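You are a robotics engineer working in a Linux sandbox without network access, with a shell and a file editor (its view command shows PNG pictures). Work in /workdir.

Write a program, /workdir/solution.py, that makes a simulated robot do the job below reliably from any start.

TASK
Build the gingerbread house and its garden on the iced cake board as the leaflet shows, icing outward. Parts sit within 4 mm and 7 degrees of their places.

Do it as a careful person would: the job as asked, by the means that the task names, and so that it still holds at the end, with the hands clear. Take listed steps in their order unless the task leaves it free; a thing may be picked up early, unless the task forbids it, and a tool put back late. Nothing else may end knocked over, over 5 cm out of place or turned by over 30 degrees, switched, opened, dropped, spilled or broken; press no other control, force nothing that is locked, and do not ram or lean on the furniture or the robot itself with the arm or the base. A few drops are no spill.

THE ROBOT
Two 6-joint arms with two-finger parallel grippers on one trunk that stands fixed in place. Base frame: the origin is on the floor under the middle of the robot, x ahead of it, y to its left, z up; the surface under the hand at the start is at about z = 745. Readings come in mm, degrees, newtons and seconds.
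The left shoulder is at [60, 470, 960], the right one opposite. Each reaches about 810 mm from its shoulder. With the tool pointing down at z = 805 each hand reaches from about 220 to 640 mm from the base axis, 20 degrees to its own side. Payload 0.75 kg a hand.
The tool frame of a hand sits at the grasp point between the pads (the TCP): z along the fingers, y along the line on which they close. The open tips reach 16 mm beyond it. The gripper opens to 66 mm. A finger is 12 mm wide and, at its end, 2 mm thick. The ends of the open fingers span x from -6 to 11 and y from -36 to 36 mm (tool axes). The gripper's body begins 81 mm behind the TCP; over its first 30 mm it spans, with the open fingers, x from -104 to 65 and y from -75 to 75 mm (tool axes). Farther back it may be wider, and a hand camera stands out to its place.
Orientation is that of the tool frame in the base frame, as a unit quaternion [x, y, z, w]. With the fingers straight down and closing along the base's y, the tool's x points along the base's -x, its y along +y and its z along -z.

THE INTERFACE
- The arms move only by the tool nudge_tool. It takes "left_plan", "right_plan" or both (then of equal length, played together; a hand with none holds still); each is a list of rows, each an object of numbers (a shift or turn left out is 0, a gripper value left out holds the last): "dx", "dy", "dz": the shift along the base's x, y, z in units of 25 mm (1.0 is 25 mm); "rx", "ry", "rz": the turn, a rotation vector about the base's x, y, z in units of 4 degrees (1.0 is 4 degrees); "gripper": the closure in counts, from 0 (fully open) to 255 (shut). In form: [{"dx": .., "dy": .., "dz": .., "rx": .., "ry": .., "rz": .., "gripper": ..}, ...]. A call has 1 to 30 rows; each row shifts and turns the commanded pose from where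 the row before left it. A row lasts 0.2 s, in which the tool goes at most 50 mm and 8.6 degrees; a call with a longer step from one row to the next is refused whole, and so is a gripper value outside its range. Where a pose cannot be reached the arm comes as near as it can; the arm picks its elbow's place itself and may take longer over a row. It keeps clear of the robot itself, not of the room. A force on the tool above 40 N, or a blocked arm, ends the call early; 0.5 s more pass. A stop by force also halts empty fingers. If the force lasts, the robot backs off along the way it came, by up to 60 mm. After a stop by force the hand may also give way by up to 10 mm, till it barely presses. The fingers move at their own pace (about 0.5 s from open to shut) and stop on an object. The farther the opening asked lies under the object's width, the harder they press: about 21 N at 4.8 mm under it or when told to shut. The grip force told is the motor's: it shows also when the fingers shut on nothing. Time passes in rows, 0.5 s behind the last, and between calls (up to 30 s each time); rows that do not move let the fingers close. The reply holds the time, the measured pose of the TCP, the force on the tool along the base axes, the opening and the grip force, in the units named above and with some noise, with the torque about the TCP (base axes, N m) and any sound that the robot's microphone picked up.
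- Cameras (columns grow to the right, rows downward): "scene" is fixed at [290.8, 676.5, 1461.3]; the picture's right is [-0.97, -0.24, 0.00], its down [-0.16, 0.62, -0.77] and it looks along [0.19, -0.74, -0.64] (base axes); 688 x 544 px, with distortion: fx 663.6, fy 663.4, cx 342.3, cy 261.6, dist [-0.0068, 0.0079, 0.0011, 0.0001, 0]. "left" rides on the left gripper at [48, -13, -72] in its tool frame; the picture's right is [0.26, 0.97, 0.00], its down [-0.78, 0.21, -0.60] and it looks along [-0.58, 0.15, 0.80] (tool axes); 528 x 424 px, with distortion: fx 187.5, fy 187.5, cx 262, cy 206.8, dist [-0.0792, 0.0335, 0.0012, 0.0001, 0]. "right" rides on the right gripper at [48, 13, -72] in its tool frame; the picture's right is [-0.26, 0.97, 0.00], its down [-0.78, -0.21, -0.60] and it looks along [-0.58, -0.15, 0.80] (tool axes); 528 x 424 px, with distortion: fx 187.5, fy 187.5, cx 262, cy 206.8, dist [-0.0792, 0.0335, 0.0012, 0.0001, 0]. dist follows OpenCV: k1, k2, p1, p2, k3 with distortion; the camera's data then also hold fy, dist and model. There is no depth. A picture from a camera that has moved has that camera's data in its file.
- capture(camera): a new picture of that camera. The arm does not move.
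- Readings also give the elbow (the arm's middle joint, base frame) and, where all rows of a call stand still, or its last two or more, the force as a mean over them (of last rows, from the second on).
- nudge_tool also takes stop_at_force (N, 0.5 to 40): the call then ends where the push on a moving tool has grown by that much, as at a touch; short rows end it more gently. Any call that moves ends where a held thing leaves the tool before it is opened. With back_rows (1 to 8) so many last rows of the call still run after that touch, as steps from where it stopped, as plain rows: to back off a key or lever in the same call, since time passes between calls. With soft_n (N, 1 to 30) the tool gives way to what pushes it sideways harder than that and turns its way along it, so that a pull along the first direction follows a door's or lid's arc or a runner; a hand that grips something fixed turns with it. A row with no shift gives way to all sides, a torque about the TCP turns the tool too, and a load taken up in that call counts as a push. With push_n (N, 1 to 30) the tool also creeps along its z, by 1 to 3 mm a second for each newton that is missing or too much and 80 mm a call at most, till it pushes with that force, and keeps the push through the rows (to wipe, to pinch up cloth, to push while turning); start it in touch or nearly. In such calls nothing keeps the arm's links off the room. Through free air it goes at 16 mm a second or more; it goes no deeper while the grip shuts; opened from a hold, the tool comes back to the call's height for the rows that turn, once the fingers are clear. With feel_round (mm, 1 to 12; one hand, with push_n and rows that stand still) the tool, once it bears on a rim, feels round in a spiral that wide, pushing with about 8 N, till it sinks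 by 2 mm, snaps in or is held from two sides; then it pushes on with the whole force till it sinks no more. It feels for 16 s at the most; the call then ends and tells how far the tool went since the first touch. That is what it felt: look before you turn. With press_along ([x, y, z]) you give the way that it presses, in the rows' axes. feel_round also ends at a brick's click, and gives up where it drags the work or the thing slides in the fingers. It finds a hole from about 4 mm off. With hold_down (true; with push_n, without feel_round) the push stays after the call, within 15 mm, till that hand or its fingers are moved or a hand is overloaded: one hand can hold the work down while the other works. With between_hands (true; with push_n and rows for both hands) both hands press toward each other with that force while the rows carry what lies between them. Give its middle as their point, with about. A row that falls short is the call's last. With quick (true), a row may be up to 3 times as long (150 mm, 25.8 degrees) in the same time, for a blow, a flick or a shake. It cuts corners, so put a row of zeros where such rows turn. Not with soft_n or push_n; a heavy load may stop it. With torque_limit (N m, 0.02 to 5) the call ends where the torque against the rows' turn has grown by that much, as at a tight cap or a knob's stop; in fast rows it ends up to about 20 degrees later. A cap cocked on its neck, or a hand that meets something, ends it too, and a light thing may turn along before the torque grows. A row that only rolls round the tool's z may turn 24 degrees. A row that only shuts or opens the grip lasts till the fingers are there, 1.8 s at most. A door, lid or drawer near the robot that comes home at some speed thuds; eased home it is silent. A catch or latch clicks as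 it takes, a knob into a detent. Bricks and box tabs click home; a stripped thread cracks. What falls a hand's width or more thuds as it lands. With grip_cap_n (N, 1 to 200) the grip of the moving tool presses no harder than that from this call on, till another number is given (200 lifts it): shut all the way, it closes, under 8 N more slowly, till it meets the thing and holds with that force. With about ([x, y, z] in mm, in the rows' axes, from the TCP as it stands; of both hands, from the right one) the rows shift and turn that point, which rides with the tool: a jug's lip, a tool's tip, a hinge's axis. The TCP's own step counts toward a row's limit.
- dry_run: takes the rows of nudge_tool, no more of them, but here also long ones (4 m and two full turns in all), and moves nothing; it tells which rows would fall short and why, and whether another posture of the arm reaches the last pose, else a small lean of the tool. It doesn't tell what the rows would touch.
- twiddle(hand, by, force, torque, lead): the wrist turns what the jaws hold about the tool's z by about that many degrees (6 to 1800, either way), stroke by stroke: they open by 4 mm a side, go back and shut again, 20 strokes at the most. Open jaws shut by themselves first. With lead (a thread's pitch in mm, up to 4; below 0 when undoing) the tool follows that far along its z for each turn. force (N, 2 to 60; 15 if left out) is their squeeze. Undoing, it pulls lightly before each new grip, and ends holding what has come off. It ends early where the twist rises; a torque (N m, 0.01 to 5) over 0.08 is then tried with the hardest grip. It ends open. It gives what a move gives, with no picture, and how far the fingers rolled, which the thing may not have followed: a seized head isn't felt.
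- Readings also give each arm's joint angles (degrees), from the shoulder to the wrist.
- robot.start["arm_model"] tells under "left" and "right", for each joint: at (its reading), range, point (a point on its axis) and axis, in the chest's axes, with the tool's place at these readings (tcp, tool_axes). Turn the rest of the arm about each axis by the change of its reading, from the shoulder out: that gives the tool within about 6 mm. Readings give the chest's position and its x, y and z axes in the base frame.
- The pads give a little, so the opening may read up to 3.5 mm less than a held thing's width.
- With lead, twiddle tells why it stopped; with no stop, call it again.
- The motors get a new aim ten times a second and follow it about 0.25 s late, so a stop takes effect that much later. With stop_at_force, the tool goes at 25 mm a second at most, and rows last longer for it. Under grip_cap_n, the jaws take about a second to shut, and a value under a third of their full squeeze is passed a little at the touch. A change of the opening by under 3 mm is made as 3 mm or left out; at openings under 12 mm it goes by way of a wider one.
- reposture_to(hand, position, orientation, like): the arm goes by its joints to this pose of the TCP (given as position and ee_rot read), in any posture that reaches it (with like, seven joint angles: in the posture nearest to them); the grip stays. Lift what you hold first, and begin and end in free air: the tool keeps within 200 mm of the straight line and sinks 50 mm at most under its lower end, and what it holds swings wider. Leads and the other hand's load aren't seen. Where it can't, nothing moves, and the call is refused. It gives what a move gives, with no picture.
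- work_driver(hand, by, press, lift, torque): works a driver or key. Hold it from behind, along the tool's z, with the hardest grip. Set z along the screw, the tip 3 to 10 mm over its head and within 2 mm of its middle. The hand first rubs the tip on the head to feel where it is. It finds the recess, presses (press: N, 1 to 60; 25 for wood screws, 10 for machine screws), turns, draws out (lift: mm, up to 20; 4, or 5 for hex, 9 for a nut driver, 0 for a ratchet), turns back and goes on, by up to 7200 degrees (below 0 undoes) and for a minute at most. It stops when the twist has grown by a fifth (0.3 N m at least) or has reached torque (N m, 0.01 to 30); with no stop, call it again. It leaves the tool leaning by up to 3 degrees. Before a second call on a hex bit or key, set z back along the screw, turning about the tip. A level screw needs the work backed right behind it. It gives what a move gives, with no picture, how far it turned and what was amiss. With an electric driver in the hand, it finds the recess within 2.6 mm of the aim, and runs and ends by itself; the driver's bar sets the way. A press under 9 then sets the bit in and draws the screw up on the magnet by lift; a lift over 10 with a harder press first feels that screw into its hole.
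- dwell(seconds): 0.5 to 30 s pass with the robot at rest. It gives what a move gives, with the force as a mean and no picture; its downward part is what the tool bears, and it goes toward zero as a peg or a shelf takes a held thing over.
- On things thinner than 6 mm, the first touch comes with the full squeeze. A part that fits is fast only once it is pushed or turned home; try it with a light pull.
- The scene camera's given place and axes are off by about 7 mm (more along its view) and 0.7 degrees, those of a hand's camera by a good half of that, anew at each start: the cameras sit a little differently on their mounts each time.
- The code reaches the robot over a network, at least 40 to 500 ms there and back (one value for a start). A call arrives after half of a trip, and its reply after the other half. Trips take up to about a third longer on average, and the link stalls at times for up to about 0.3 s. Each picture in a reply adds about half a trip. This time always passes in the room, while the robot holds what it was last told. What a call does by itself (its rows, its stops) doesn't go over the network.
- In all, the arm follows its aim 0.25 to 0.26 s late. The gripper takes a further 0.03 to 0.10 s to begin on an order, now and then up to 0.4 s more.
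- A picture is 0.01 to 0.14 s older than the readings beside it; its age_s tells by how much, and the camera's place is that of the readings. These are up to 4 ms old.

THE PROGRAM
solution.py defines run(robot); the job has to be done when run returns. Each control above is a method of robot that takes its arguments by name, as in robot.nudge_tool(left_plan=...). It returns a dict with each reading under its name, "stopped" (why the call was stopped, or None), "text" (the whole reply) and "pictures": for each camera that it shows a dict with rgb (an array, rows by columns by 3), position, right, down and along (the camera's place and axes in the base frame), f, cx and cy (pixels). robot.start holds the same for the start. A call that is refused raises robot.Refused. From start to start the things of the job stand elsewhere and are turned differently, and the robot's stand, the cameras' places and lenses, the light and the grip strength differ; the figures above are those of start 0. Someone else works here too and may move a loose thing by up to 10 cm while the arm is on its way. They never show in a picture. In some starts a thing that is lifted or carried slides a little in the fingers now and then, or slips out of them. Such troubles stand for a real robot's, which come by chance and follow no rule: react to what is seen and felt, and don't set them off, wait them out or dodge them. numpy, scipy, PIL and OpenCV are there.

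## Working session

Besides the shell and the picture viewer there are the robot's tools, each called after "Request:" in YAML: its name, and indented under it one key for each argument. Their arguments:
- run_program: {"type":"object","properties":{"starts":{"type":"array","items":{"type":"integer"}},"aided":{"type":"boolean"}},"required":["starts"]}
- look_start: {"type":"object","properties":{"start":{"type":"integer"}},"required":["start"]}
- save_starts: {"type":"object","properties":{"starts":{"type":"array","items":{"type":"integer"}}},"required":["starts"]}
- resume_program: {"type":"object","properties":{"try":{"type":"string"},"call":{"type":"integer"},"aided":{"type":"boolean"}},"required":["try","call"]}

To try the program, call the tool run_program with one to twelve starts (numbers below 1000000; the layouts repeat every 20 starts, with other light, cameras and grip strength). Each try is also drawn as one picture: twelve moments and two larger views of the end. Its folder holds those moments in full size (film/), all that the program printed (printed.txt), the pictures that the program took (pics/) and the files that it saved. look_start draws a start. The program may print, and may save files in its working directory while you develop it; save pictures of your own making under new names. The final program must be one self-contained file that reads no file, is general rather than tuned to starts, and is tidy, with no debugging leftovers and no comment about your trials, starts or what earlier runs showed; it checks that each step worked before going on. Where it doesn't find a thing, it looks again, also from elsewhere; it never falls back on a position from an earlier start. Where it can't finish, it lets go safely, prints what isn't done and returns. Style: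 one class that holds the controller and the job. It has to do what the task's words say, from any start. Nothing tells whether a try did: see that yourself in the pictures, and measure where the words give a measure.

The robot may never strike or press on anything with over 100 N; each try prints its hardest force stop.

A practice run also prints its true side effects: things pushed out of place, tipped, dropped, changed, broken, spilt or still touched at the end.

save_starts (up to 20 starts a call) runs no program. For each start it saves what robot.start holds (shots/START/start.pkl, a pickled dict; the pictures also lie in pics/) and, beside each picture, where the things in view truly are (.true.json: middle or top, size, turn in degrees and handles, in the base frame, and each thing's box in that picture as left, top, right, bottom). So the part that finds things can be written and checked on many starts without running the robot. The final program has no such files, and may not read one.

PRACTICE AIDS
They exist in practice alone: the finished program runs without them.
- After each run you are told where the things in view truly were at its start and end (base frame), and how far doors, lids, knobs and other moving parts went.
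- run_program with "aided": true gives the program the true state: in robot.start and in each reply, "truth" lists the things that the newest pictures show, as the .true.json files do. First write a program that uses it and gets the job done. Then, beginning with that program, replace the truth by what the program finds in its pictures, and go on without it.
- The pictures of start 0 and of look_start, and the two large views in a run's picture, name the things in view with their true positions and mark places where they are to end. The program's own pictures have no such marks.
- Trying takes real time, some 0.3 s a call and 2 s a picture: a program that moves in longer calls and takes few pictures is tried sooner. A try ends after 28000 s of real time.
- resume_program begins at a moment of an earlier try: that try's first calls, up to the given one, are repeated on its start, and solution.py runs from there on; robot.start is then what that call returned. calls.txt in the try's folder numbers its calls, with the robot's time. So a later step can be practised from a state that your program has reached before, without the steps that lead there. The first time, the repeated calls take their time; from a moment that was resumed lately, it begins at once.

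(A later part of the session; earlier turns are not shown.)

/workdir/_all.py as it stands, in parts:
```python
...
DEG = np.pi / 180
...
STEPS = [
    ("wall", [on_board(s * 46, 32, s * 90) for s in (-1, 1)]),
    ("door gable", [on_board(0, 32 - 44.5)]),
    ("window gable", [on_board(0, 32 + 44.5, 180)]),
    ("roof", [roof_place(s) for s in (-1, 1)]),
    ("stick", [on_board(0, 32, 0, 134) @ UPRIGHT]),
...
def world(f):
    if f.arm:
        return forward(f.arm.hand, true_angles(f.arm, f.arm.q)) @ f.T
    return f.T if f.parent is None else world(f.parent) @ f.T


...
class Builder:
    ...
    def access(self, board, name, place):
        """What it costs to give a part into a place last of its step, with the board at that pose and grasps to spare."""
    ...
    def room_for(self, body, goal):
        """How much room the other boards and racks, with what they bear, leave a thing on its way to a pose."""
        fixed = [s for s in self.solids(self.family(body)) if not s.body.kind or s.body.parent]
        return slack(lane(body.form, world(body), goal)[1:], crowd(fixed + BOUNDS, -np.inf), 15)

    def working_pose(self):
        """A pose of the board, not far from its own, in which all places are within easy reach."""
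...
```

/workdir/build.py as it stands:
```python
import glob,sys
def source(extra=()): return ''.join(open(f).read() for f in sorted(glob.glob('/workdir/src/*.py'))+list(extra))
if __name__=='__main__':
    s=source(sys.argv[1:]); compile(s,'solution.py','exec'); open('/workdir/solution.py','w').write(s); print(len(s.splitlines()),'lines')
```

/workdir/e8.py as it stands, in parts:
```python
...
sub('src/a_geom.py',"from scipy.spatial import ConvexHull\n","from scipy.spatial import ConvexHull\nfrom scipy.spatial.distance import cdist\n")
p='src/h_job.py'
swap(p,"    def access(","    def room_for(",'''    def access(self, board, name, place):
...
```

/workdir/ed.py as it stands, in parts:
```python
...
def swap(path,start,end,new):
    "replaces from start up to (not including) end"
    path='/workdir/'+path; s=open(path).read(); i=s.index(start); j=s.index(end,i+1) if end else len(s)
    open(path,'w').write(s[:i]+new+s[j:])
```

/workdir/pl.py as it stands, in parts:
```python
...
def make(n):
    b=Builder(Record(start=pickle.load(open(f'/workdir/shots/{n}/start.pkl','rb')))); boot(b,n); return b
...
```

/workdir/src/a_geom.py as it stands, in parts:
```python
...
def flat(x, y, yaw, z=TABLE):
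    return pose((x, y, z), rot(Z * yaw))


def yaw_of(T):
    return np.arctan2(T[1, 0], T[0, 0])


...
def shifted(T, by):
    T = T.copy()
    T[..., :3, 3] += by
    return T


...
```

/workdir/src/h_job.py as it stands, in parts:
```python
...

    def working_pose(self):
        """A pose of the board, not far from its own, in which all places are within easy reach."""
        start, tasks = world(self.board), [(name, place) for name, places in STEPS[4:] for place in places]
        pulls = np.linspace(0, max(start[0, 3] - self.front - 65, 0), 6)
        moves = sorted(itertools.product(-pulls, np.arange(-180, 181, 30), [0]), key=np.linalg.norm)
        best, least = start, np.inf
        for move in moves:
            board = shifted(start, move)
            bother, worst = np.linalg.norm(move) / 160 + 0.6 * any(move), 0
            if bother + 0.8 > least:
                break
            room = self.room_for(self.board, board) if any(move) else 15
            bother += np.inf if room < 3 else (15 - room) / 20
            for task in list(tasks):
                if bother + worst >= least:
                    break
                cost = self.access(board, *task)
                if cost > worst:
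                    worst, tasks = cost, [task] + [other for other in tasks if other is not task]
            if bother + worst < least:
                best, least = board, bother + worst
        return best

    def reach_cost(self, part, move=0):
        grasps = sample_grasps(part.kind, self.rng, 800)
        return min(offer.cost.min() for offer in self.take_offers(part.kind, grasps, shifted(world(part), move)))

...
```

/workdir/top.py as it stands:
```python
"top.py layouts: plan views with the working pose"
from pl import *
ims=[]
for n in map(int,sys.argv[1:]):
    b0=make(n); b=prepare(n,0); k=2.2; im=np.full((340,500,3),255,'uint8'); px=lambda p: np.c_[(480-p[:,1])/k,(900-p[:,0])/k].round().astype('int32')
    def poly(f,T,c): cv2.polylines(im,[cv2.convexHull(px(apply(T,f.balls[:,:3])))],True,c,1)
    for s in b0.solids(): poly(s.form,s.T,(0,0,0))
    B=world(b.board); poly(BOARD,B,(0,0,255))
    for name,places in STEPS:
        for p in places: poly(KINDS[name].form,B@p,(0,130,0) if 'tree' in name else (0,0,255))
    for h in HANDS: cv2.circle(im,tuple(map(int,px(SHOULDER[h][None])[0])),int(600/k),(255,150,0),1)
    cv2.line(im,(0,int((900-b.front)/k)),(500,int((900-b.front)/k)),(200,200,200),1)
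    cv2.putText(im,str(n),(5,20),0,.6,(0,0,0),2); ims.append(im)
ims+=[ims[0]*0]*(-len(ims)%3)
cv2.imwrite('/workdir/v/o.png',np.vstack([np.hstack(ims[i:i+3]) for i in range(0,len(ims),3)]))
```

```bash
cd /workdir && cat src/f_plan.py pl.py t44.py
```

```text
# ---------------------------------------------------------------- planning
# A grasp is the tool's pose in the part's frame. An option is a grasp by one hand at one pose of the part.

PINCH = np.array([4.3, 0, 11.0])  # the middle of the finger tips' contact, in the tool's frame
CAMERA = np.array([48, 0, -72.0])  # about where a hand's camera is; a lollipop's ball is not to hide its stem from there
PLAY = 9.0  # how much wider than a part the fingers open
HANDOVER_COST, STOPOVER_COST = 2.0, 1.0
# Balls that hold a hand with half of the room that two hands keep: x, y, z in the tool's frame, and radius.
HAND_BALLS = np.array([(4.3, 0, 11, 8.5), (3, 0, 0, 12), (2, 0, -14, 16), (0, 0, -35, 22), (0, 0, -62, 33), (45, 0, -84, 36),
                       (0, -50, -95, 38), (0, 50, -95, 38), (-83, 0, -116, 43), (-15, 0, -122, 52)])
EASY = 2.5  # the cost of a grasp that is still at ease


def crowd(solids, floor=TABLE):
    return Record(solids=solids, floor=floor, Ti=np.array([inv(s.T) for s in solids]).reshape(-1, 4, 4),
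                  boxes=np.array([s.form.box for s in solids]).reshape(-1, 2, 3).transpose(1, 0, 2))


def slack(movers, things, enough=4.0):
    """By how much the movers keep more than their margins from the table and the things, up to enough."""
    least = enough
    for mover in movers:
        form = mover.form
        least = min(least, np.min(form.balls[:, :3] @ mover.T[2, :3] - form.balls[:, 3]) + mover.T[2, 3] - things.floor - mover.margin)
        T = things.Ti @ mover.T
        rough = box_distance(things.boxes, T[:, :3, :3] @ form.middle + T[:, :3, 3]) - form.radius - mover.margin
        for k in np.argsort(rough):
            if least < -12 or rough[k] >= least:
                break
            least = room_between(things.solids[k].form, form, T[k], least + mover.margin) - mover.margin
    return least


def strain(arm, tools):
    """What it costs an arm to take tool poses: nothing at ease, and infinitely much out of reach."""
    spare = leeway(inverse(arm.hand, tools) - arm.errors[:6]) / DEG
    cost = np.sum(np.square(np.maximum(1 - spare / [10, 8, 22, 25, 22, 12], 0)) * [1, 1, 2.5, 1, 2, 1], -1)
    return np.where(spare.min(-1) > 0, cost, np.inf)


def grasp_set(kind, touch, across, along, width, depth, cost):
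    """Grasps that touch there, close across and point along; each has a width, a depth to back out of and a cost."""
    G, ones = poses(touch, across, along) @ pose(-PINCH), np.ones(len(along))
    lever = G[:, :3, :3] @ PINCH + G[:, :3, 3] - kind.centre
    return Record(G=G, width=width * ones, depth=depth * ones, lever=lever, cost=cost + np.linalg.norm(lever, axis=1) / 120)


def chosen(grasps, keep):
    return Record(**{name: values[keep] for name, values in vars(grasps).items()})


def gathered(kind, options):
    """The grasps of some options, each at its option's cost."""
    G, width, depth, cost = (np.array([getattr(o, name) for o in options]) for name in ("G", "width", "depth", "cost"))
    return grasp_set(kind, G[:, :3, :3] @ PINCH + G[:, :3, 3], G[:, :3, 1], G[:, :3, 2], width, depth, cost)


def signs(rng, count):
    return rng.choice((-1.0, 1.0), (count, 1))


def face_grasps(kind, rng, count):
    def within(x, z):
        return distance(kind.form, grasps.G[:, :3, :3] @ (x, 0, z) + grasps.G[:, :3, 3]) < -1

    along = unit(rng.normal(size=(12 * count, 3)) * [1, 0, 1])
    grasps = grasp_set(kind, rng.uniform(*kind.form.box, along.shape) * [1, 0, 1], signs(rng, len(along)) * Y, along, kind.width, 0, 0)
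    grasps = chosen(grasps, within(4, 15) & ~within(4, -40))
    grasps = chosen(grasps, np.flatnonzero(within(-0.5, 14) & within(9, 14) & within(4, 7))[:count])
    x, _, z = np.einsum("gpi,gij->jgp", kind.form.balls[:, :3] - grasps.G[:, None, :3, 3], grasps.G[:, :3, :3])
    grasps.depth = np.minimum(17 - np.where(np.abs(x - 4) < 10 - 0.2 * z, z, 5).min(1), 55)
    grasps.cost += 0.12 * sum(~within(x, z) for z in (-5, 0, 5) for x in (0.2 * z - 4, 12 - 0.2 * z)) + grasps.depth / 100
    return grasps


def sample_grasps(kind, rng, count=2500):
    """Random grasps of a kind of part."""
    if kind.form.slabs:
        return face_grasps(kind, rng, count)
    across = unit(rng.normal(size=(count, 3)) * [1, 1, 0.55 if kind.form is LOLLIPOP else 0])
    side = unit(np.cross(across, Z))
    if kind.form is STICK:
        lean = rng.uniform(-1, 1, (count, 1))
        along = side * np.cos(lean) + Z * np.sin(lean)
        return grasp_set(kind, rng.uniform(-45, 45, (count, 1)) * Z - along * 1.5, across, along, kind.width, 6 / np.cos(lean[:, 0]) + 8, 0)
    lean = rng.uniform(-1, 1, (count, 1)) * (2.5 if kind.form is LOLLIPOP else 1.6)
    along = side * np.sin(lean) + np.cross(side, across) * -np.cos(lean)
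    grasps = grasp_set(kind, kind.centre + along * 0.5, across, along, kind.width, 16, np.square(across[:, 2]) * 2)
    if kind.form is LOLLIPOP:
        grasps.cost += np.clip(grasps.G[:, 2, :3] @ unit(CAMERA - PINCH) * 8 - 5.6, 0, 1.6)
    stem = PINCH - grasps.G[:, None, 2, :3] * np.arange(12, 54, 5)[:, None]
    stem[..., 1] = np.abs(stem[..., 1]) - kind.width / 2
    return chosen(grasps, (distance(FINGERS[1], stem.reshape(-1, 3)).reshape(count, -1).min(1) > 4.5) & (np.abs(across[:, 2]) < 0.78))


def symmetries(kind):
    """The turns of a part that leave it as it is."""
    if kind.form.slabs:
        return np.array([flat(0, 0, angle, 0) for angle in ((0,) if kind.colour == "ginger" else (0, np.pi))])
    spins = np.array([flat(0, 0, angle, 0) for angle in np.arange(30) * 12 * DEG])
    return np.r_[spins, spins @ pose(R=rot(X * np.pi))] if kind.form is STICK else spins


def backed(tool, by):
    return shifted(tool, -tool[..., :3, 2] * np.asarray(by)[..., None])


def make_offer(arm, kind, grasps, T, way, rise):
    """The costs for an arm of the grasps on a part at each of the poses T, from which it is to rise along way."""
    tools = T[:, None] @ grasps.G
    cost = np.max([strain(arm, t) for t in (tools, shifted(tools, way * rise), backed(tools, grasps.depth + 14))], 0)
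    torque = np.linalg.norm(np.cross(grasps.lever @ T[:, :3, :3].transpose(0, 2, 1), way), axis=-1)
    cost = cost + grasps.cost + 0.8 * (1 + tools[..., 2, 2]) + torque / 70
    lowest = np.min([tools[..., 2, :] @ (x, y, z, 1) for x, z in ((0, 15), (9, 15)) for y in (-13, 13)]
                    + [tools[..., 2, :] @ (x, y, -81, 1) for x in (-24, 24) for y in (-75, 75)], 0)
    cost = np.where(lowest > TABLE + 1, cost, np.inf)
    return Record(arm=arm, kind=kind, grasps=grasps, T=T, way=way, rise=rise, tools=tools, cost=cost, checked={})


def clearance_cost(offer, turn, g, things):
    """What the nearness of other things adds to the cost of an option."""
    if (turn, g) not in offer.checked:
        hand, grasps, tool = offer.arm.hand, offer.grasps, offer.tools[turn, g]
        wide, back = grasps.width[g] + PLAY, grasps.depth[g] + 14
        least = 4.0
        for T, gap in ((tool, wide), (backed(tool, back), wide), (backed(tool, back / 2), wide),
                       (shifted(tool, offer.way * offer.rise), grasps.width[g]), (shifted(tool, offer.way * offer.rise / 2), grasps.width[g])):
            least = slack(hand_solids(hand, T, gap) + arm_solids(hand, inverse(hand, T))[:1], things, least)
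            if least < 0:
                break
        if least >= 0:
            least = min(least, room_between(PALMS[hand], offer.kind.form, inv(grasps.G[g]), 10) - 6)
        offer.checked[turn, g] = np.square(1 - least / 4) * 1.2 if least >= 0 else np.inf
    return offer.checked[turn, g]


def option(offer, turn, g, cost):
    grasps = offer.grasps
    return Record(hand=offer.arm.hand, G=grasps.G[g], width=grasps.width[g], depth=grasps.depth[g], T=offer.T[turn],
                  way=offer.way, rise=offer.rise, cost=cost)


def families(cost, tools, lever, grain=45):
    """The usable options in families of like grasps, the cheapest first; of each family, ever dearer members."""
    turn, g = np.nonzero(np.isfinite(cost))
    order = np.argsort(cost[turn, g])
    turn, g = turn[order], g[order]
    traits = np.c_[tools[turn, g, :3, 2] * 2.6, tools[turn, g, :3, 1] * 0.8, lever[g] / grain].round().astype(int)
    _, first, family = np.unique((traits + 8) @ 16 ** np.arange(9), return_index=True, return_inverse=True)
    for k in np.argsort(first):
        members = np.flatnonzero(family == k)
        members = members[np.unique(np.geomspace(1, len(members), 9).astype(int)) - 1]
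        yield list(zip(turn[members], g[members]))


def free_options(offer, things, wanted=40, tried=120, grain=45):
    """A varied choice of an offer's options that touch nothing, cheapest first."""
    found = []
    for family in itertools.islice(families(offer.cost, offer.tools, offer.grasps.lever, grain), tried):
        for turn, g in family:
            if np.isfinite(clearance_cost(offer, turn, g, things)):
                found.append(option(offer, turn, g, offer.cost[turn, g] + clearance_cost(offer, turn, g, things)))
                break
        if len(found) == wanted:
            break
    return sorted(found, key=lambda o: o.cost)


def direct_options(take, give, things, limit=np.inf):
    """The cheapest pair of options found that take and give a part with one grasp, or None."""
    cost, best = take.cost + give.cost, None
    for family in itertools.islice(families(cost, give.tools, give.grasps.lever), 100):
        for turn, g in family:
            if cost[turn, g] < limit - 0.1 and np.isfinite(clearance_cost(take, 0, g, things)):
                total = cost[turn, g] + clearance_cost(take, 0, g, things) + clearance_cost(give, turn, g, things)
                if total < limit:
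                    limit, best = total, [option(take, 0, g, 0), option(give, turn, g, total)]
    return best


def cost_of(plan):
    return plan[-1].cost if plan else np.inf


def cheapest(plans):
    return min(plans, key=cost_of, default=None)


def resting_poses(kind, board, front, things, rng, keep_off=(), count=500):
    """Poses in which a sweet may lie clear of all things, on the board or on the table behind its front."""
    found, standing = [], crowd([s for s in things.solids if s.form is not BOARD], -np.inf)
    for x, y, yaw in rng.uniform((front + 20, -420, -np.pi), (600, 330, np.pi), (count, 3)):
        T = flat(x, y, yaw) @ lying_poses(kind.form)[0]
        if slack([solid(kind.form, T, margin=25)], crowd(keep_off, -np.inf)) < 0:
            continue
        if np.all(np.abs(apply(inv(board) @ T, kind.form.balls[:, :3])[:, :2]) < BOARD.box[1, :2] - 12):
            T = shifted(T, Z * (BOARD_TOP - TABLE))
            if slack([solid(kind.form, T, margin=15)], standing) > 0 and distance(BEADS, apply(inv(board) @ T, kind.form.balls[:, :3])).min() > 8:
                found.append(T)
        elif slack([solid(kind.form, T, margin=20)], crowd(things.solids, -np.inf)) > 0:
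            found.append(T)
    return found


def handle_grasps(form, rng, count=600):
    """The handle by which a thing is slid, and grasps of it: the board's long pairs of beads, or the lip at a rack's end."""
    lean, side, along = rng.uniform(-1, 1, (count, 1)), signs(rng, count), rng.uniform(-20, 20, (count, 1))
    if form is BOARD:
        handle, across, lengthwise = kind(BEADS, "pink", 21, (0, 0, 0), ()), X, Y
        touch = side * X * 46 + (32 + along) * Y + (4.5 * np.cos(lean) + 4.7 * np.abs(np.sin(lean))) * Z
    else:
        handle, across, lengthwise, lean = kind(form, "wood", 11, (0, 0, 0), ()), Y, X, lean * 0.6
        touch = side * Y * (form.box[1, 1] - 6.9) + along * X + (form.box[1, 2] + 0.5) * Z
    return handle, grasp_set(handle, touch, signs(rng, count) * across, np.sin(lean) * lengthwise - np.cos(lean) * Z, handle.width, 14, 0)


def lane(form, start, goal):
    """The room that a thing sweeps as it slides."""
    return [solid(form, between(start, goal, share)) for share in (0, 0.25, 0.5, 0.75, 1)]


def crowding(options):
    """For each pair of grasps: what it costs that two hands with them are close, infinitely much if they are too close."""
    centres = np.array([apply(o.G, HAND_BALLS[:, :3]) for o in options])
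    room = np.inf
    for i, j in itertools.product(range(len(HAND_BALLS)), repeat=2):
        room = np.minimum(room, cdist(centres[:, i], centres[:, j]) - HAND_BALLS[i, 3] - HAND_BALLS[j, 3])
    return np.where(room > 0, np.maximum(1 - room / 10, 0), np.inf)


def meeting_pose(arms, first, second, things, rng, count=3000):
    """A pose of the part in free air at which both hands have their grasps with ease, or None."""
    T = np.tile(np.eye(4), (count, 1, 1))
    T[:, :3, :3] = Rotation.random(count, random_state=rng).as_matrix()
    T[:, :3, 3] = rng.uniform((320, -90, 930), (450, 90, 1040), (count, 3)) - T[:, :3, :3] @ apply(second.G, PINCH)
    cost = 0
    for o in (first, second):
        cost = cost + strain(arms[o.hand], T @ o.G) + strain(arms[o.hand], backed(T @ o.G, o.depth + 45)) + (1 + (T @ o.G)[:, 2, 2]) ** 2
    for k in np.argsort(cost)[:12]:
        if np.isfinite(cost[k]):
            hands = [hand_solids(o.hand, T[k] @ o.G, 66) for o in (first, second)]
            limbs = [arm_solids(o.hand, inverse(o.hand, T[k] @ o.G)) for o in (first, second)]
            if min(slack(sum(hands + limbs, []), things, 25), slack(limbs[0], crowd(limbs[1] + hands[1]), 25),
                   slack(limbs[1], crowd(hands[0]), 25)) >= 25:
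                return T[k]
    return None


def relay_options(arms, kind, takes, gives, things, rng):
    """The cheapest chain of options found that passes a part from hand to hand, once or more often, or None."""
    if not takes or not gives:
        return None
    grasps = sample_grasps(kind, rng, 160)
    middles = [Record(hand=hand, G=G, width=width, depth=depth, cost=cost) for hand in HANDS
               for G, width, depth, cost in zip(grasps.G, grasps.width, grasps.depth, grasps.cost)
               if room_between(PALMS[hand], kind.form, inv(G), 10) > 6]
    nodes = takes + middles + gives
    hands, costs = np.array([o.hand for o in nodes]), np.array([o.cost for o in nodes])
    links = np.where(hands[:, None] != hands, crowding(nodes) + costs[:, None] + HANDOVER_COST, np.inf)
    links[-len(gives):] = links[:, :len(takes)] = np.inf
    for _ in range(40):
        total, before, _ = dijkstra(links, indices=range(len(takes)), return_predecessors=True, min_only=True)
        path = [len(nodes) - len(gives) + np.argmin((total + costs)[-len(gives):])]
        if np.isinf(total[path[0]]):
            break
        while path[0] >= len(takes):
            path.insert(0, before[path[0]])
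        plan = [nodes[path[0]]]
        for a, b in zip(path, path[1:]):
            meeting = meeting_pose(arms, nodes[a], nodes[b], things, rng)
            if meeting is None:
                links[a] += 0.3
                links[:, b] += 0.3
                break
            plan.append(Record(**vars(nodes[b]), meeting=meeting))
        else:
            plan[-1].cost += total[path[-1]]
            return plan
    return None

"planning study: pl.py [fFIRSTSTEP] [lLAST] [w=recompute working pose] layouts...  (places parts by fiat)"
import sys,os,pickle,json,time,numpy as np
from build import source
os.makedirs('/tmp/pl',exist_ok=True); os.chdir('/tmp/pl')
exec(compile(source(['/workdir/boot.py']),'/workdir/_all.py','exec')); open('/workdir/_all.py','w').write(source(['/workdir/boot.py']))
np.set_printoptions(precision=1,suppress=True,linewidth=190)
WP={0:(383,-111),1:(360,55),4:(376,64),5:(452,116),6:(371,-109),7:(415,-49),8:(386,55),9:(374,-93),10:(375,93),12:(361,5),13:(385,-114),14:(391,-45),15:(371,-94),19:(353,30)}
def hands_fit(first, second):
    """Whether the second hand can take a part that the first one holds, and the first one can leave it then."""
    for still, mover in ((first, second), (second, first)):
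        things = crowd(hand_solids(still.hand, still.G, still.width + PLAY), -np.inf)
        for back in (0, mover.depth + 14):
            movers = hand_solids(mover.hand, backed(mover.G, back), mover.width + PLAY)
            if slack(movers[2:], things, 15) < 15 or slack(movers[:2], things, 5) < 5:
                return False
    return True


def make(n):
    b=Builder(Record(start=pickle.load(open(f'/workdir/shots/{n}/start.pkl','rb')))); boot(b,n); return b
def tilt(o): return np.arccos(-(o.T@o.G)[2,2])/DEG
def aside(b,body,g,out):
    way=lane(body.form,world(body),g)
    for p in b.bodies:
        if p.kind and p.parent is None and slack([solid(p.form,world(p),margin=10)],crowd(way[1:],-np.inf))<0:
            pl=b.stopover(p,[],crowd(b.solids([p])+BOUNDS),way); out.append('aside' if pl else 'NOASIDE'+p.name[:2])
            if pl: p.T=pl[-1].T
    body.T=g
def prepare(n,first,fresh=False,out=[]):
    b=make(n); t0=time.process_time(); s=world(b.board); g=s.copy(); f=f'wp{n}.pkl'
    if fresh: g=b.working_pose(); pickle.dump(g,open(f,'wb'))
    elif os.path.exists(f): g=pickle.load(open(f,'rb'))
    elif n in WP: g[:2,3]=WP[n]
    out.append('%d yaw %.0f %s->%.0f %s %.0fs'%(n,yaw_of(s)/DEG,s[:2,3].astype(int),yaw_of(g)/DEG,g[:2,3].astype(int),time.process_time()-t0))
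    if apart(s,g)[0]>12 or apart(s,g)[1]>.1: aside(b,b.board,g,out)
    for name,places in STEPS[:first]:
        for p,place in zip(b.parts(name),places): p.parent,p.T,p.place=b.board,place,place
    return b
if __name__=='__main__':
  first,last,fresh=0,11,False
  for n in sys.argv[1:]:
    if n[0]=='f': first=int(n[1:]); continue
    if n[0]=='l': last=int(n[1:]); continue
    if n=='w': fresh=True; continue
    out=[]; t0=time.process_time(); b=prepare(int(n),first,fresh,out)
    while (t:=b.next_task()) and t[0].name in [s for s,_ in STEPS[:last+1]]:
        p,place=t
        if p.parent and p.parent.name.endswith('rack') and b.reach_cost(p)>EASY: g=b.rack_pose(p.parent); out.append('RACK%.0f'%apart(g,world(p.parent))[0]); aside(b,p.parent,g,out)
        for k in range(3):
            try:
                pl=b.plan(p,place)
                if not pl: raise Setback
                o=pl[-1]; out+=["UNFIT"]*sum(not hands_fit(a,c) for a,c in zip(pl,pl[1:]) if hasattr(c,"meeting"))
                if o.place is None: out.append('via%.0f'%o.cost); p.parent=None; p.T=o.T; p.stopovers+=1; continue
                out.append('%s:%s%.0f'%(p.name[:2],''.join(x.hand[0] for x in (pl if hasattr(o,'meeting') else pl[:1])).upper(),o.cost)); break
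            except Setback: out.append('FAIL'+p.name[:2])
        p.parent,p.T,p.place=b.board,place,place
    print(' '.join(out),'%.0fs'%(time.process_time()-t0),flush=True)
from pl import *
b=make(16); s=world(b.board); print(b.front)
for mv in ((0,0,0),(-50,0,0),(-50,60,0),(-100,0,0),(-100,60,0),(-100,-60,0)):
    B=shifted(s,np.array(mv)); t=time.process_time()
    print(mv,round(b.room_for(b.board,B)),[round(b.access(B,n,p),1) for n,P in STEPS[4:] for p in P],round(time.process_time()-t,1))
```

```bash
cd /workdir && cat > t45.py <<'E'
from pl import *
b=make(int(sys.argv[1])); s=world(b.board); print(b.front, s[:3,3], yaw_of(s)/DEG)
acc=b.access; rf=b.room_for
def a2(board,n,p):
    c=acc(board,n,p); print('   ',n,p[:2,3],round(c,1)); return c
def r2(body,goal):
    r=rf(body,goal); print((goal-s)[:2,3],'room',round(r,1)); return r
b.access=a2; b.room_for=r2
t=time.process_time()
print(b.working_pose()[:3,3], time.process_time()-t)
E
OMP_NUM_THREADS=1 python t45.py 16 2>&1 | awk 'NR<=70' ; cat src/bb_parts.py | sed -n 60,146p
```

```text
301.209911249426 [480.  22. 758.] 163.97589034242506
    stick [ 0. 32.] 0.6
    green tree [-115.  -20.] 12
    green tree [115. -20.] 1.5
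    white tree [-115.  -20.] 12
    white tree [115. -20.] 1.9
    lollipop [-40. -48.] 2.5
    lollipop [ 40. -48.] 1.4
    red gumdrop [-70. -84.] 12
    yellow gumdrop [  0. -84.] 1.9
    green gumdrop [ 70. -84.] 1.7
[-22.8   0. ] room 15.0
    green tree [-115.  -20.] 12
[  0. -30.] room 6.0
    green tree [-115.  -20.] 12
[ 0. 30.] room 15.0
    green tree [-115.  -20.] 12
[-22.8 -30. ] room 4.0
    green tree [-115.  -20.] 12
[-22.8  30. ] room 15.0
    green tree [-115.  -20.] 12
[-45.5   0. ] room 15.0
    green tree [-115.  -20.] 12
[-45.5 -30. ] room 2.0
[-45.5  30. ] room 15.0
    green tree [-115.  -20.] 12
[  0. -60.] room -5.0
[ 0. 60.] room -6.5
[-22.8 -60. ] room -5.0
[-22.8  60. ] room -5.7
[-68.3   0. ] room 15.0
    green tree [-115.  -20.] 12
[-68.3 -30. ] room 0.1
[-68.3  30. ] room 15.0
    green tree [-115.  -20.] 12
[-45.5 -60. ] room -5.0
[-45.5  60. ] room 0.6
[  0. -90.] room -6.7
[ 0. 90.] room -13.0
[-68.3 -60. ] room -6.6
[-68.3  60. ] room 6.9
    green tree [-115.  -20.] 12
[-91.   0.] room 15.0
    green tree [-115.  -20.] 12
[-22.8 -90. ] room -6.6
[-22.8  90. ] room -13.0
[-91. -30.] room -1.9
[-91.  30.] room 15.0
    green tree [-115.  -20.] 12
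[-45.5 -90. ] room -6.6
[-45.5  90. ] room -9.5
[-91. -60.] room -6.6
[-91.  60.] room 13.2
    green tree [-115.  -20.] 12
[-68.3 -90. ] room -6.6
[-68.3  90. ] room -8.2
[-113.8    0. ] room 2.4
[-113.8  -30. ] room -3.9
[-113.8   30. ] room 2.4
[   0. -120.] room -6.7
[  0. 120.] room -13.0
[ -22.8 -120. ] room -6.8
[-22.8 120. ] room -13.0
[-91. -90.] room -6.6
[-91.  90.] room -6.5
[ -45.5 -120. ] room -6.6
[-45.5 120. ] room -13.1
[-113.8  -60. ] room -6.6
[-113.8   60. ] room 2.4
[ -68.3 -120. ] room -6.6

def holder(width, length, height, slots):
    top = [corner for y in reversed(slots) for corner in slot(y, height, 8, 0)[4:0:-1]]
    profile = [(length / 2, 0), (length / 2, height)] + top + [(-length / 2, height), (-length / 2, 0)]
    return shape([slab(profile, -width / 2, width / 2, "wood", T=pose(R=np.array([Y, Z, X]).T))])


def gumdrop(colour):
    return shape(hulls=[lathe([(11.4, 0), (11.6, 8), (9.7, 18), (7.2, 21.2), (3, 23)], colour)])


TIERS = [(30, 0), (30, 5.5), (17.3, 27.8), (23.4, 27.8), (12.1, 46.5), (16.3, 46.5)]
PANEL_SLOTS, TREE_SLOTS = (np.arange(6) - 2.5) * 52, (np.arange(4) - 1.5) * 50
BOARD = board_shape()
BEADS = shape(rods=BOARD.rods)
WALL = cookie([(61, 0), (61, 58)] + slot(44.5, 58, 29)[::-1], "ginger",
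              patches=[(rectangle(s * 8.8, s * 28.6, 18.7, 43), "yellow") for s in (-1, 1)])
DOOR_GABLE = gable(list(circle(0, 34.7, 14, 16)[:9]) + [(-14, 2), (14, 2)], "door")
WINDOW_GABLE = gable(circle(0, 43.7, 15, 16), "green")
ROOF = cookie([(64, 0), (64, 100)], "ginger", [rectangle(s * 39.6, s * 49.2, 42.1, 58.1) for s in (-1, 1)])
GREEN_TREE = cookie(TIERS + [(6.7, 70)] + slot(0, 70, 35, 1.6)[:2:-1], "green")
WHITE_TREE = cookie(slot(0, 0, 36)[3:] + TIERS + [(8.7, 63.6), (10, 63.6), (0, 86)], "white")
STICK = shape(hulls=[lathe([(6, -60), (6, 60)], "stripes")])
LOLLIPOP = shape(rods=[rod((0, 0, 0.9), (0, 0, -0.9), 11, "red"), rod((0, 0, -10), (0, 0, -49.5), 2.2, "white")])
PANEL_RACK, TREE_RACK = holder(110, 296, 26, PANEL_SLOTS), holder(70, 186, 17, TREE_SLOTS)
CANDY_BOARD = shape([slab(rectangle(-45, 45, -125, 125), 0, 14.3, "wood")])
LEAFLET = shape([slab(rectangle(-212, 212, 0, 300), -2, 2, "white", T=pose(R=rot(X * 60 * DEG)))])


def on_board(x, y, yaw=0, z=0):
    return flat(x, y, yaw * DEG, z)


def roof_place(side):
    return on_board(0, 32, side * 90, 128) @ pose(R=rot(X * -45 * DEG)) @ pose((0, -3.5, -101))


def kind(form, colour, width, centre, keys, way=Z, clear=0.0, engage=0.0, play=1.4, push=0.0, drop=0.0, grip=GRIP):
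    """A kind of part; its keys are the points that have to fit. It comes to its place against way: it is free above clear, is
    guided below engage if it is no more than play aside, may be pushed with push (N) and is let go at drop above its seat.
    It is gripped across width with a force of grip."""
    return Record(form=form, colour=colour, width=width, centre=np.array(centre, float), keys=np.array(keys, float), way=way,
                  clear=clear, engage=engage, play=np.array(play), push=push, drop=drop, grip=grip)


def pair(x, z):
    return [(-x, 0, z), (x, 0, z)]


KINDS = {
    "wall": kind(WALL, "ginger", 7, (0, 0, 28), pair(61, 0), clear=7, engage=7, push=5),
    "door gable": kind(DOOR_GABLE, "ginger", 7, (0, 0, 52), pair(46, 0), clear=58, engage=30, play=1.8, push=5),
    "window gable": kind(WINDOW_GABLE, "ginger", 7, (0, 0, 52), pair(46, 0), clear=58, engage=30, play=1.8, push=5),
    "roof": kind(ROOF, "ginger", 7, (0, 0, 50), pair(44, 50), -Y, clear=13, engage=13, play=(1.2, 1, 3.5), push=2.5),
    "stick": kind(STICK, "stripes", 12, (0, 0, 0), [Z * 60, Z * -60], Y, clear=4, engage=4, play=3, drop=3),
    "green tree": kind(GREEN_TREE, "green", 7, (0, 0, 24), pair(30, 0), clear=6, engage=6, push=5),
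    "white tree": kind(WHITE_TREE, "white", 7, (0, 0, 30), pair(8, 0), clear=70, engage=35, play=1.8, push=2.5),
    "lollipop": kind(LOLLIPOP, "red", 22, (0, 0, 0), [Z * -51], clear=11, engage=11, grip=20),
    **{f"{name} gumdrop": kind(gumdrop(colour), colour, 22, (0, 0, 12.5), [Z * 0], clear=6, engage=6, play=2, grip=5)
       for name, colour in (("red", "red"), ("yellow", "lemon"), ("green", "lime"))},
}

# The leaflet's steps: the kind of part and its places on the board.
STEPS = [
    ("wall", [on_board(s * 46, 32, s * 90) for s in (-1, 1)]),
    ("door gable", [on_board(0, 32 - 44.5)]),
    ("window gable", [on_board(0, 32 + 44.5, 180)]),
    ("roof", [roof_place(s) for s in (-1, 1)]),
    ("stick", [on_board(0, 32, 0, 134) @ UPRIGHT]),
    ("green tree", [on_board(s * 115, -20) for s in (-1, 1)]),
    ("white tree", [on_board(s * 115, -20, 90) for s in (-1, 1)]),
    ("lollipop", [on_board(s * 40, -48, 0, 41) for s in (-1, 1)]),
    ("red gumdrop", [on_board(-70, -84)]),
    ("yellow gumdrop", [on_board(0, -84)]),
    ("green gumdrop", [on_board(70, -84)]),
]

# What the holders bring: the kind of part and its pose on the holder.
HOLDERS = {
    "panel rack": (PANEL_RACK, [(name, pose((0, y, 8))) for name, y in
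                                zip(("wall", "wall", "door gable", "window gable", "roof", "roof"), PANEL_SLOTS)]),
    "tree rack": (TREE_RACK, [(name, pose((0, y, 8))) for name, y in
                              zip(("green tree", "green tree", "white tree", "white tree"), TREE_SLOTS)]),
    "candy board": (CANDY_BOARD, [("stick", pose((-25, 51.5, 23)) @ UPRIGHT)]),
}
```

```bash
cd /workdir && OMP_NUM_THREADS=1 python t45.py 16 2>&1 | tail -3; grep -n "BOUNDS\|UNKNOWN\|_AREA" src/b*.py src/e_find.py src/fb_route.py | head; python top.py 16 1 8 >/dev/null 2>&1; OMP_NUM_THREADS=1 python t44.py
```

```text
[-113.8 -180. ] room -6.6
[-113.8  180. ] room -13.1
[480.  22. 758.] 14.719629793
src/e_find.py:5:PART_AREA = np.array([(235, -615, -np.pi), (790, 450, np.pi)])
src/e_find.py:6:HOLDER_AREA = np.array([(290, -560, -np.pi), (730, 440, np.pi)])
src/e_find.py:7:LEAFLET_AREA = np.array([(600, -400, -135 * DEG), (860, 400, -45 * DEG)])
src/fb_route.py:4:BOUNDS = [solid(shape(hulls=[block(*box, 400)]), np.eye(4)) for box in ((-200, 185, -700, 700, 0, 845), (200, 900, -1200, -640, 700, 810))]
src/fb_route.py:5:UNKNOWN = [solid(shape(hulls=[block(*box, 400)]), np.eye(4)) for box in ((240, 900, -640, 520, 700, 885), (690, 950, -450, 400, 700, 1010))]
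301.209911249426
(0, 0, 0) 15 [np.float64(0.6), 12, np.float64(1.5), 12, np.float64(1.9), np.float64(2.5), np.float64(1.4), 12, np.float64(1.9), np.float64(1.7)] 6.4
(-50, 0, 0) 15 [np.float64(0.9), 12, np.float64(1.3), 12, np.float64(2.2), np.float64(1.0), np.float64(1.1), np.float64(1.8), np.float64(2.2), np.float64(1.7)] 8.6
(-50, 60, 0) 2 [np.float64(0.6), 12, np.float64(1.3), np.float64(3.4), np.float64(2.2), np.float64(1.4), np.float64(1.5), np.float64(1.5), np.float64(1.9), np.float64(1.7)] 4.9
(-100, 0, 0) 15 [np.float64(0.2), 12, np.float64(0.9), np.float64(2.7), np.float64(2.5), np.float64(1.5), np.float64(1.2), np.float64(1.6), np.float64(1.9), np.float64(1.6)] 8.3
(-100, 60, 0) 15 [np.float64(0.4), np.float64(4.4), np.float64(1.3), np.float64(2.7), np.float64(2.2), np.float64(1.1), np.float64(1.7), np.float64(1.7), np.float64(1.9), np.float64(1.8)] 6.4
(-100, -60, 0) -7 [np.float64(0.2), 12, np.float64(0.6), np.float64(1.9), np.float64(1.9), np.float64(1.2), np.float64(1.2), np.float64(1.9), np.float64(1.9), np.float64(1.6)] 6.9
```

View /workdir/v/o.png

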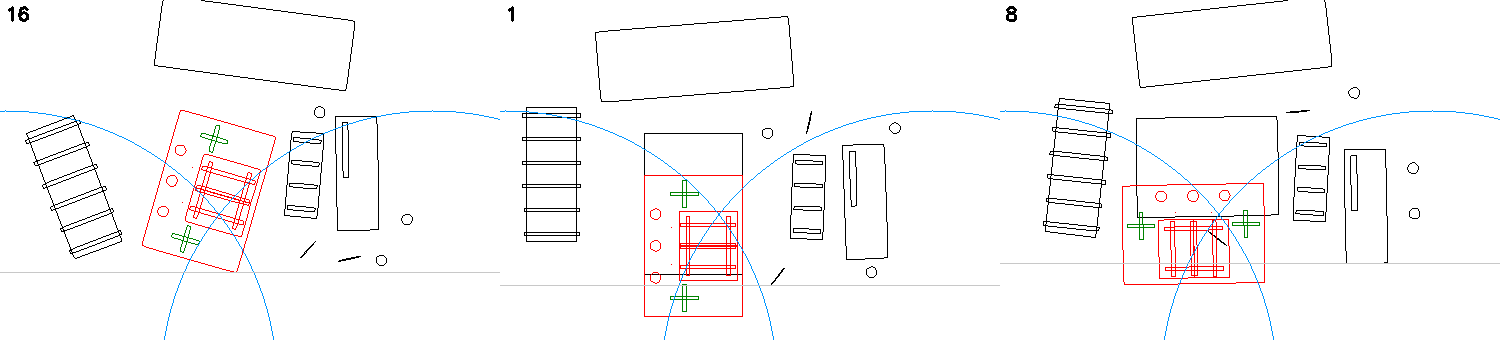

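```bash
cd /workdir && cat > t44.py <<'E'
from pl import *
b=make(16); s=world(b.board); print(b.front)
for mv in ((-100,60,0),(-108,60,0),(-108,80,0),(-100,60,15),(-100,60,-15),(-100,30,15),(-100,30,-15),(-100,0,25),(-70,30,25),(-100,0,-25),(-100,30,-25)):
    B=shifted(s,np.array([*mv[:2],0]))@flat(0,0,mv[2]*DEG,0); t=time.process_time()
    print(mv,round(b.room_for(b.board,B)),[float(round(b.access(B,n,p),1)) for n,P in STEPS[5:7] for p in P],round(time.process_time()-t,1))
E
OMP_NUM_THREADS=1 python t44.py; cat src/bc_robot.py src/fb_route.py
```

```text
301.209911249426
(-100, 60, 0) 15 [4.4, 1.4, 2.6, 1.5] 2.5
(-108, 60, 0) 8 [12.0, 1.5, 2.5, 2.1] 2.5
(-108, 80, 0) -1 [4.4, 1.4, 2.5, 1.9] 2.3
(-100, 60, 15) 15 [3.8, 1.2, 2.6, 1.9] 0.8
(-100, 60, -15) 0 [12.0, 1.5, 3.5, 2.3] 2.0
(-100, 30, 15) 15 [12.0, 0.7, 2.9, 1.9] 1.6
(-100, 30, -15) 7 [12.0, 1.5, 1.8, 2.1] 1.2
(-100, 0, 25) 15 [4.1, 0.7, 1.9, 1.5] 1.8
(-70, 30, 25) 15 [12.0, 0.6, 2.4, 2.1] 1.2
(-100, 0, -25) -7 [12.0, 1.4, 12.0, 1.8] 1.3
(-100, 30, -25) 7 [12.0, 2.0, 12.0, 1.8] 1.5
# ---------------------------------------------------------------- the robot's own shapes
# A finger's frame is the tool's, shifted out along y to the finger's tip.

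def finger_shape(side):
    flip = np.array([1, side, 1])

    def inner(x, z):
        return x, (15 - z) * 0.0986, z

    def edge(points, out):
        return line(np.array(points) * flip, np.array(out) * flip, "finger")

    wedge = [inner(-0.4, 15.5), inner(9, 15.5), (-0.4, 2.3, 15.5), (9.1, 2.3, 15.5), inner(-22.2, -45), inner(21, -45),
             (-22.2, 27.8, -45), (21.3, 27.8, -45)]
    base = [inner(-22.2, -45), inner(21, -40), inner(-26, -56), inner(29, -52), inner(-20, -82), inner(21, -82),
            (-22.2, 27.8, -45), (21, 26, -40), (29, 32, -52), (-26, 32, -56), (-20, 36, -82), (21, 36, -82)]
    return shape(hulls=[hull(np.array(wedge) * flip, 4), hull(np.array(base) * flip)],
                 lines=[edge([inner(-0.4, 15.5), inner(-22.2, -45)], (-1, -0.3, 0.3)),
                        edge([inner(8, 15.1), inner(-0.4, 15.1)], (0, -1, 1)),
                        edge([(9.1, 2.3, 15), (17.2, 19.3, -25)], (1, 1, 0.3)),
                        edge([inner(8.1, -28), inner(10.6, -41)], (-1, -0.2, 0)),
                        edge([inner(10, -43), inner(17, -50.4)], (-1, 0, -1)),
                        edge([inner(15, -56.7), inner(6, -56.7)], (0, 0, 1))])


def palm_shape(side):
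    """The gripper's body with both camera housings and the wrist; side is that of the camera along y."""
    return shape(hulls=[block(-24, 24, -75, 75, -108, -81), block(-108, -58, -22, 22, -137, -95), block(-60, 24, -24, 24, -150, -100),
                        block(24, 66, side * 13 - 18, side * 13 + 18, -100, -68)],
                 rods=[rod((0, 0, -150), (0, 0, -200), 32, "finger")])


FINGERS = {side: finger_shape(side) for side in (-1, 1)}
PALMS = {"left": palm_shape(-1), "right": palm_shape(1)}
FOREARM = shape(rods=[rod((0, 0, 0), (0, 0, FORE), 33, "finger")])
UPPER_ARM = shape(rods=[rod((0, 0, 0), (0, 0, UPPER), 55, "finger")])


def solid(form, T, colour="finger", body=None, margin=0.0):
    """A shape at a pose; margin is the gap that it is to keep when it moves."""
    return Record(form=form, T=T, colour=colour, body=body, margin=margin)


def hand_solids(hand, T, gap):
    return [solid(FINGERS[side], T @ pose(Y * side * gap / 2), margin=1) for side in (-1, 1)] + [solid(PALMS[hand], T, margin=5)]


def arm_solids(hand, q):
    _, points, _ = chain(hand, q)
    return [solid(form, pose(points[k], rot(Z * q[0]) @ rot(Y * lean)), margin=10)
            for form, k, lean in ((FOREARM, 2, q[1] + q[2]), (UPPER_ARM, 1, q[1] + ELBOW_BEND))]


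# ---------------------------------------------------------------- routes and viewpoints

# The robot's stand, and the end of the table that belongs to other work.
BOUNDS = [solid(shape(hulls=[block(*box, 400)]), np.eye(4)) for box in ((-200, 185, -700, 700, 0, 845), (200, 900, -1200, -640, 700, 810))]
UNKNOWN = [solid(shape(hulls=[block(*box, 400)]), np.eye(4)) for box in ((240, 900, -640, 520, 700, 885), (690, 950, -450, 400, 700, 1010))]


def carried_solids(arm, q):
    """An arm at readings q with what it holds."""
    q = true_angles(arm, q)
    tool = forward(arm.hand, q) @ arm.tool.T
    held = [solid(arm.held.form, tool @ arm.held.T, arm.held.colour, arm.held)] if arm.held else []
    return held + hand_solids(arm.hand, tool, arm.gap) + arm_solids(arm.hand, q)


def stride(hand, q0, q1):
    """About how far the hand's farthest points go between two sets of joint angles."""
    shift, turn = apart(forward(hand, q0), forward(hand, q1))
    return max(shift + 110 * turn, 130 * np.abs(q1 - q0).max())


def find_route(arm, goal, things, rng, keep=16.0):
    """Joint angles from where the arm is to the goal, between which it moves freely, or None."""
    def room(q):
        return slack(carried_solids(arm, q), things, 45)

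    def free(a, b):
        length, s = stride(arm.hand, nodes[a], nodes[b]) * 1.15, 0.0
        while s < length:
            need = min([keep] + [spare - 1.5 + keep / 72 * way for end, spare in enumerate(ends) for k, way in ((a, s), (b, length - s)) if k == end])
            over = room(nodes[a] + (nodes[b] - nodes[a]) * s / length) - need
            if over < 0:
                return False
            s += over + max(need / 2, 4)
        return True

    nodes = [arm.q, goal]
    ends = [room(q) for q in nodes]
    if ends[1] < -1:
        return None
    for tool in [forward(arm.hand, q) for q in nodes]:
        toward = unit((SHOULDER[arm.hand] - tool[:3, 3]) * [1, 1, 0])
        moves = [Z * 45, Z * 90, Z * 150, Z * 90 + toward * 50, Z * 160 + toward * 90, -tool[:3, 2] * 45, Z * 50 - tool[:3, 2] * 80]
        nodes += [inverse(arm.hand, shifted(tool, move)) for move in moves]
    for _ in range(24):
        q = nodes[0] + (goal - nodes[0]) * rng.uniform(0, 1) + rng.normal(0, 12 * DEG, 6)
        nodes.append(q - rng.uniform(0, 35 * DEG) * np.array([0, 1, -0.4, 0, 0, 0]))
    nodes = nodes[:2] + [q for q in nodes[2:] if leeway(q).min() > 0 and room(q) > keep]
    lengths = np.array([[stride(arm.hand, a, b) + 40 for a in nodes] for b in nodes])
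    cleared = set()
    for _ in range(70):
        before = dijkstra(lengths, indices=1, return_predecessors=True)[1]
        if before[0] < 0:
            break
        path = [0]
        while path[-1] != 1:
            path.append(before[path[-1]])
        for a, b in zip(path, path[1:]):
            if (a, b) not in cleared and not free(a, b):
                lengths[a, b] = lengths[b, a] = np.inf
                break
            cleared.add((a, b))
        else:
            return [nodes[k] for k in path[1:]]
    return None


def viewpoints(arm, target, rng, near=130, far=330, count=2500):
    """Readings at which the arm's camera sees the target point over the fingers, cheapest first, each with its cost and its side."""
    azimuth, rise, roll, tip, swing = DEG * rng.uniform((-180, 15, -180, 12, -30), (180, 80, 180, 38, 30), (count, 5)).T
    reach = rng.uniform(near, far, count)
    out = np.c_[np.cos(azimuth) * np.cos(rise), np.sin(azimuth) * np.cos(rise), np.sin(rise)]
    cameras = poses(target + out * reach[:, None], unit(np.cross(Z, out)), -out)
    cameras[:, :3, :3] = cameras[:, :3, :3] @ Rotation.from_euler("ZYX", np.c_[roll, swing, -tip]).as_matrix()
    tools = cameras @ inv(arm.camera.T)
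    q = inverse(arm.hand, tools) - arm.errors[:6]
    cost = strain(arm, tools) + reach / 150 + 0.25 * np.abs(q - arm.q) @ [1, 1, 1, 1, 1, 0.7]
    return [(q[k], cost[k], out[k]) for k in np.argsort(cost) if np.isfinite(cost[k])]


def in_sight(view, scene, points, margin=2):
    sight = points - view.T[:3, 3]
    return inside(view, project(view, points), margin) & (first_hit(view, scene, unit(sight))[0] > np.linalg.norm(sight, axis=1) - 12)


def clearness(view, scene, points):
    """How well a view shows each of some points, from 0 to 1."""
    return in_sight(view, scene, points, 14) * np.clip(2 - np.linalg.norm(points - view.T[:3, 3], axis=1) / view.K[0, 0] / 1.6, 0, 1)


def foreseen_doubt(belief, view, bodies, scene, f, other, points):
    """The doubt that would be left between two frames after a picture from the view."""
    groups, kept = edge_groups([view], bodies, scene, 7), belief.P
    if groups:
        for edges in groups:
            edges.found, edges.merit = edges.uv, np.ones(len(edges.uv))
        J = group_sensitivity(belief, groups)
        H, PJ = block_diag(*[edge_equations(view, edges, 1.5)[0] for edges in groups]), belief.P @ J.T
        belief.P = kept - PJ @ np.linalg.solve(H @ J @ PJ + np.eye(len(H)), H) @ PJ.T
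    left = doubt(belief, f, other, points)
    belief.P = kept
    return left
```

```bash
cd /workdir
python - <<'E'
from ed import *
swap('src/h_job.py','    def working_pose(self):','    def reach_cost(', '''    def working_pose(self):
        """A pose of the board, not far from its own, in which all places are within easy reach."""
        start, tasks = world(self.board), [(name, place) for name, places in STEPS[4:] for place in places]
        pulls = np.unique(np.linspace(0, max(start[0, 3] - self.front - 60, 0), 8))
        moves = itertools.product(-pulls, np.arange(-180, 181, 30), (0, -15, 15, -30, 30))
        best, least = start, np.inf
        for bother, x, y, turn in sorted((np.hypot(x, y) / 160 + abs(turn) / 30 + 0.6 * any((x, y, turn)), x, y, turn) for x, y, turn in moves):
            board, worst = shifted(start, (x, y, 0)) @ flat(0, 0, turn * DEG, 0), 0
            if bother + 0.8 > least:
                break
            room = self.room_for(self.board, board) if bother else 15
            bother += np.inf if room < 3 else (15 - room) / 20
            for task in list(tasks):
                if bother + worst >= least:
                    break
                cost = self.access(board, *task)
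                if cost > worst:
                    worst, tasks = cost, [task] + [other for other in tasks if other is not task]
            if bother + worst < least:
                best, least = board, bother + worst
        return best

''')
E
cat ed.py; grep -n "def shifted" -A4 src/a_geom.py; cat > /tmp/a.sh <<'E'
cd /workdir; export OMP_NUM_THREADS=1
python pl.py w f11 l0 0 2 4 6 8 10 12 14 16 18 > /tmp/o1.txt 2>&1 &
python pl.py w f11 l0 1 3 5 7 9 11 13 15 17 19 > /tmp/o2.txt 2>&1
wait
E
time bash /tmp/a.sh; cat /tmp/o1.txt /tmp/o2.txt
```

```text
def sub(path,old,new,count=1):
    path='/workdir/'+path; s=open(path).read()
    assert s.count(old)>=1,(path,old[:60])
    assert count!=1 or s.count(old)==1,('multi',path,old[:60])
    open(path,'w').write(s.replace(old,new))
def swap(path,start,end,new):
    "replaces from start up to (not including) end"
    path='/workdir/'+path; s=open(path).read(); i=s.index(start); j=s.index(end,i+1) if end else len(s)
    open(path,'w').write(s[:i]+new+s[j:])
62:def shifted(T, by):
63-    T = T.copy()
64-    T[..., :3, 3] += by
65-    return T
66-
Still running in the background as job /tmp/bash_jobs.1000/c55e41827e87 (pid 8328).
```

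```bash
cat /tmp/o1.txt /tmp/o2.txt
```

```text
0 yaw -4 [506 -51]->-4 [370 -51] 102s 102s
2 yaw -99 [513 -57]->-99 [513 -57] 39s 39s
4 yaw 86 [448  34]->86 [376  64] 167s 167s
6 yaw 8 [434 -19]->8 [ 387 -109] 78s aside aside 79s
1 yaw 180 [452  55]->180 [383 145] 131s 131s
3 yaw -90 [ 488 -112]->-90 [ 488 -112] 15s 15s
5 yaw -167 [452  86]->-167 [419 116] 102s 103s
7 yaw -30 [502 -19]->-30 [417 -49] 49s 49s
9 yaw 2 [431  -3]->2 [374 -93] 98s aside aside 99s
11 yaw -87 [503  12]->-87 [503  12] 28s 28s
13 yaw 169 [429 -84]->-176 [ 364 -114] 89s 89s
```

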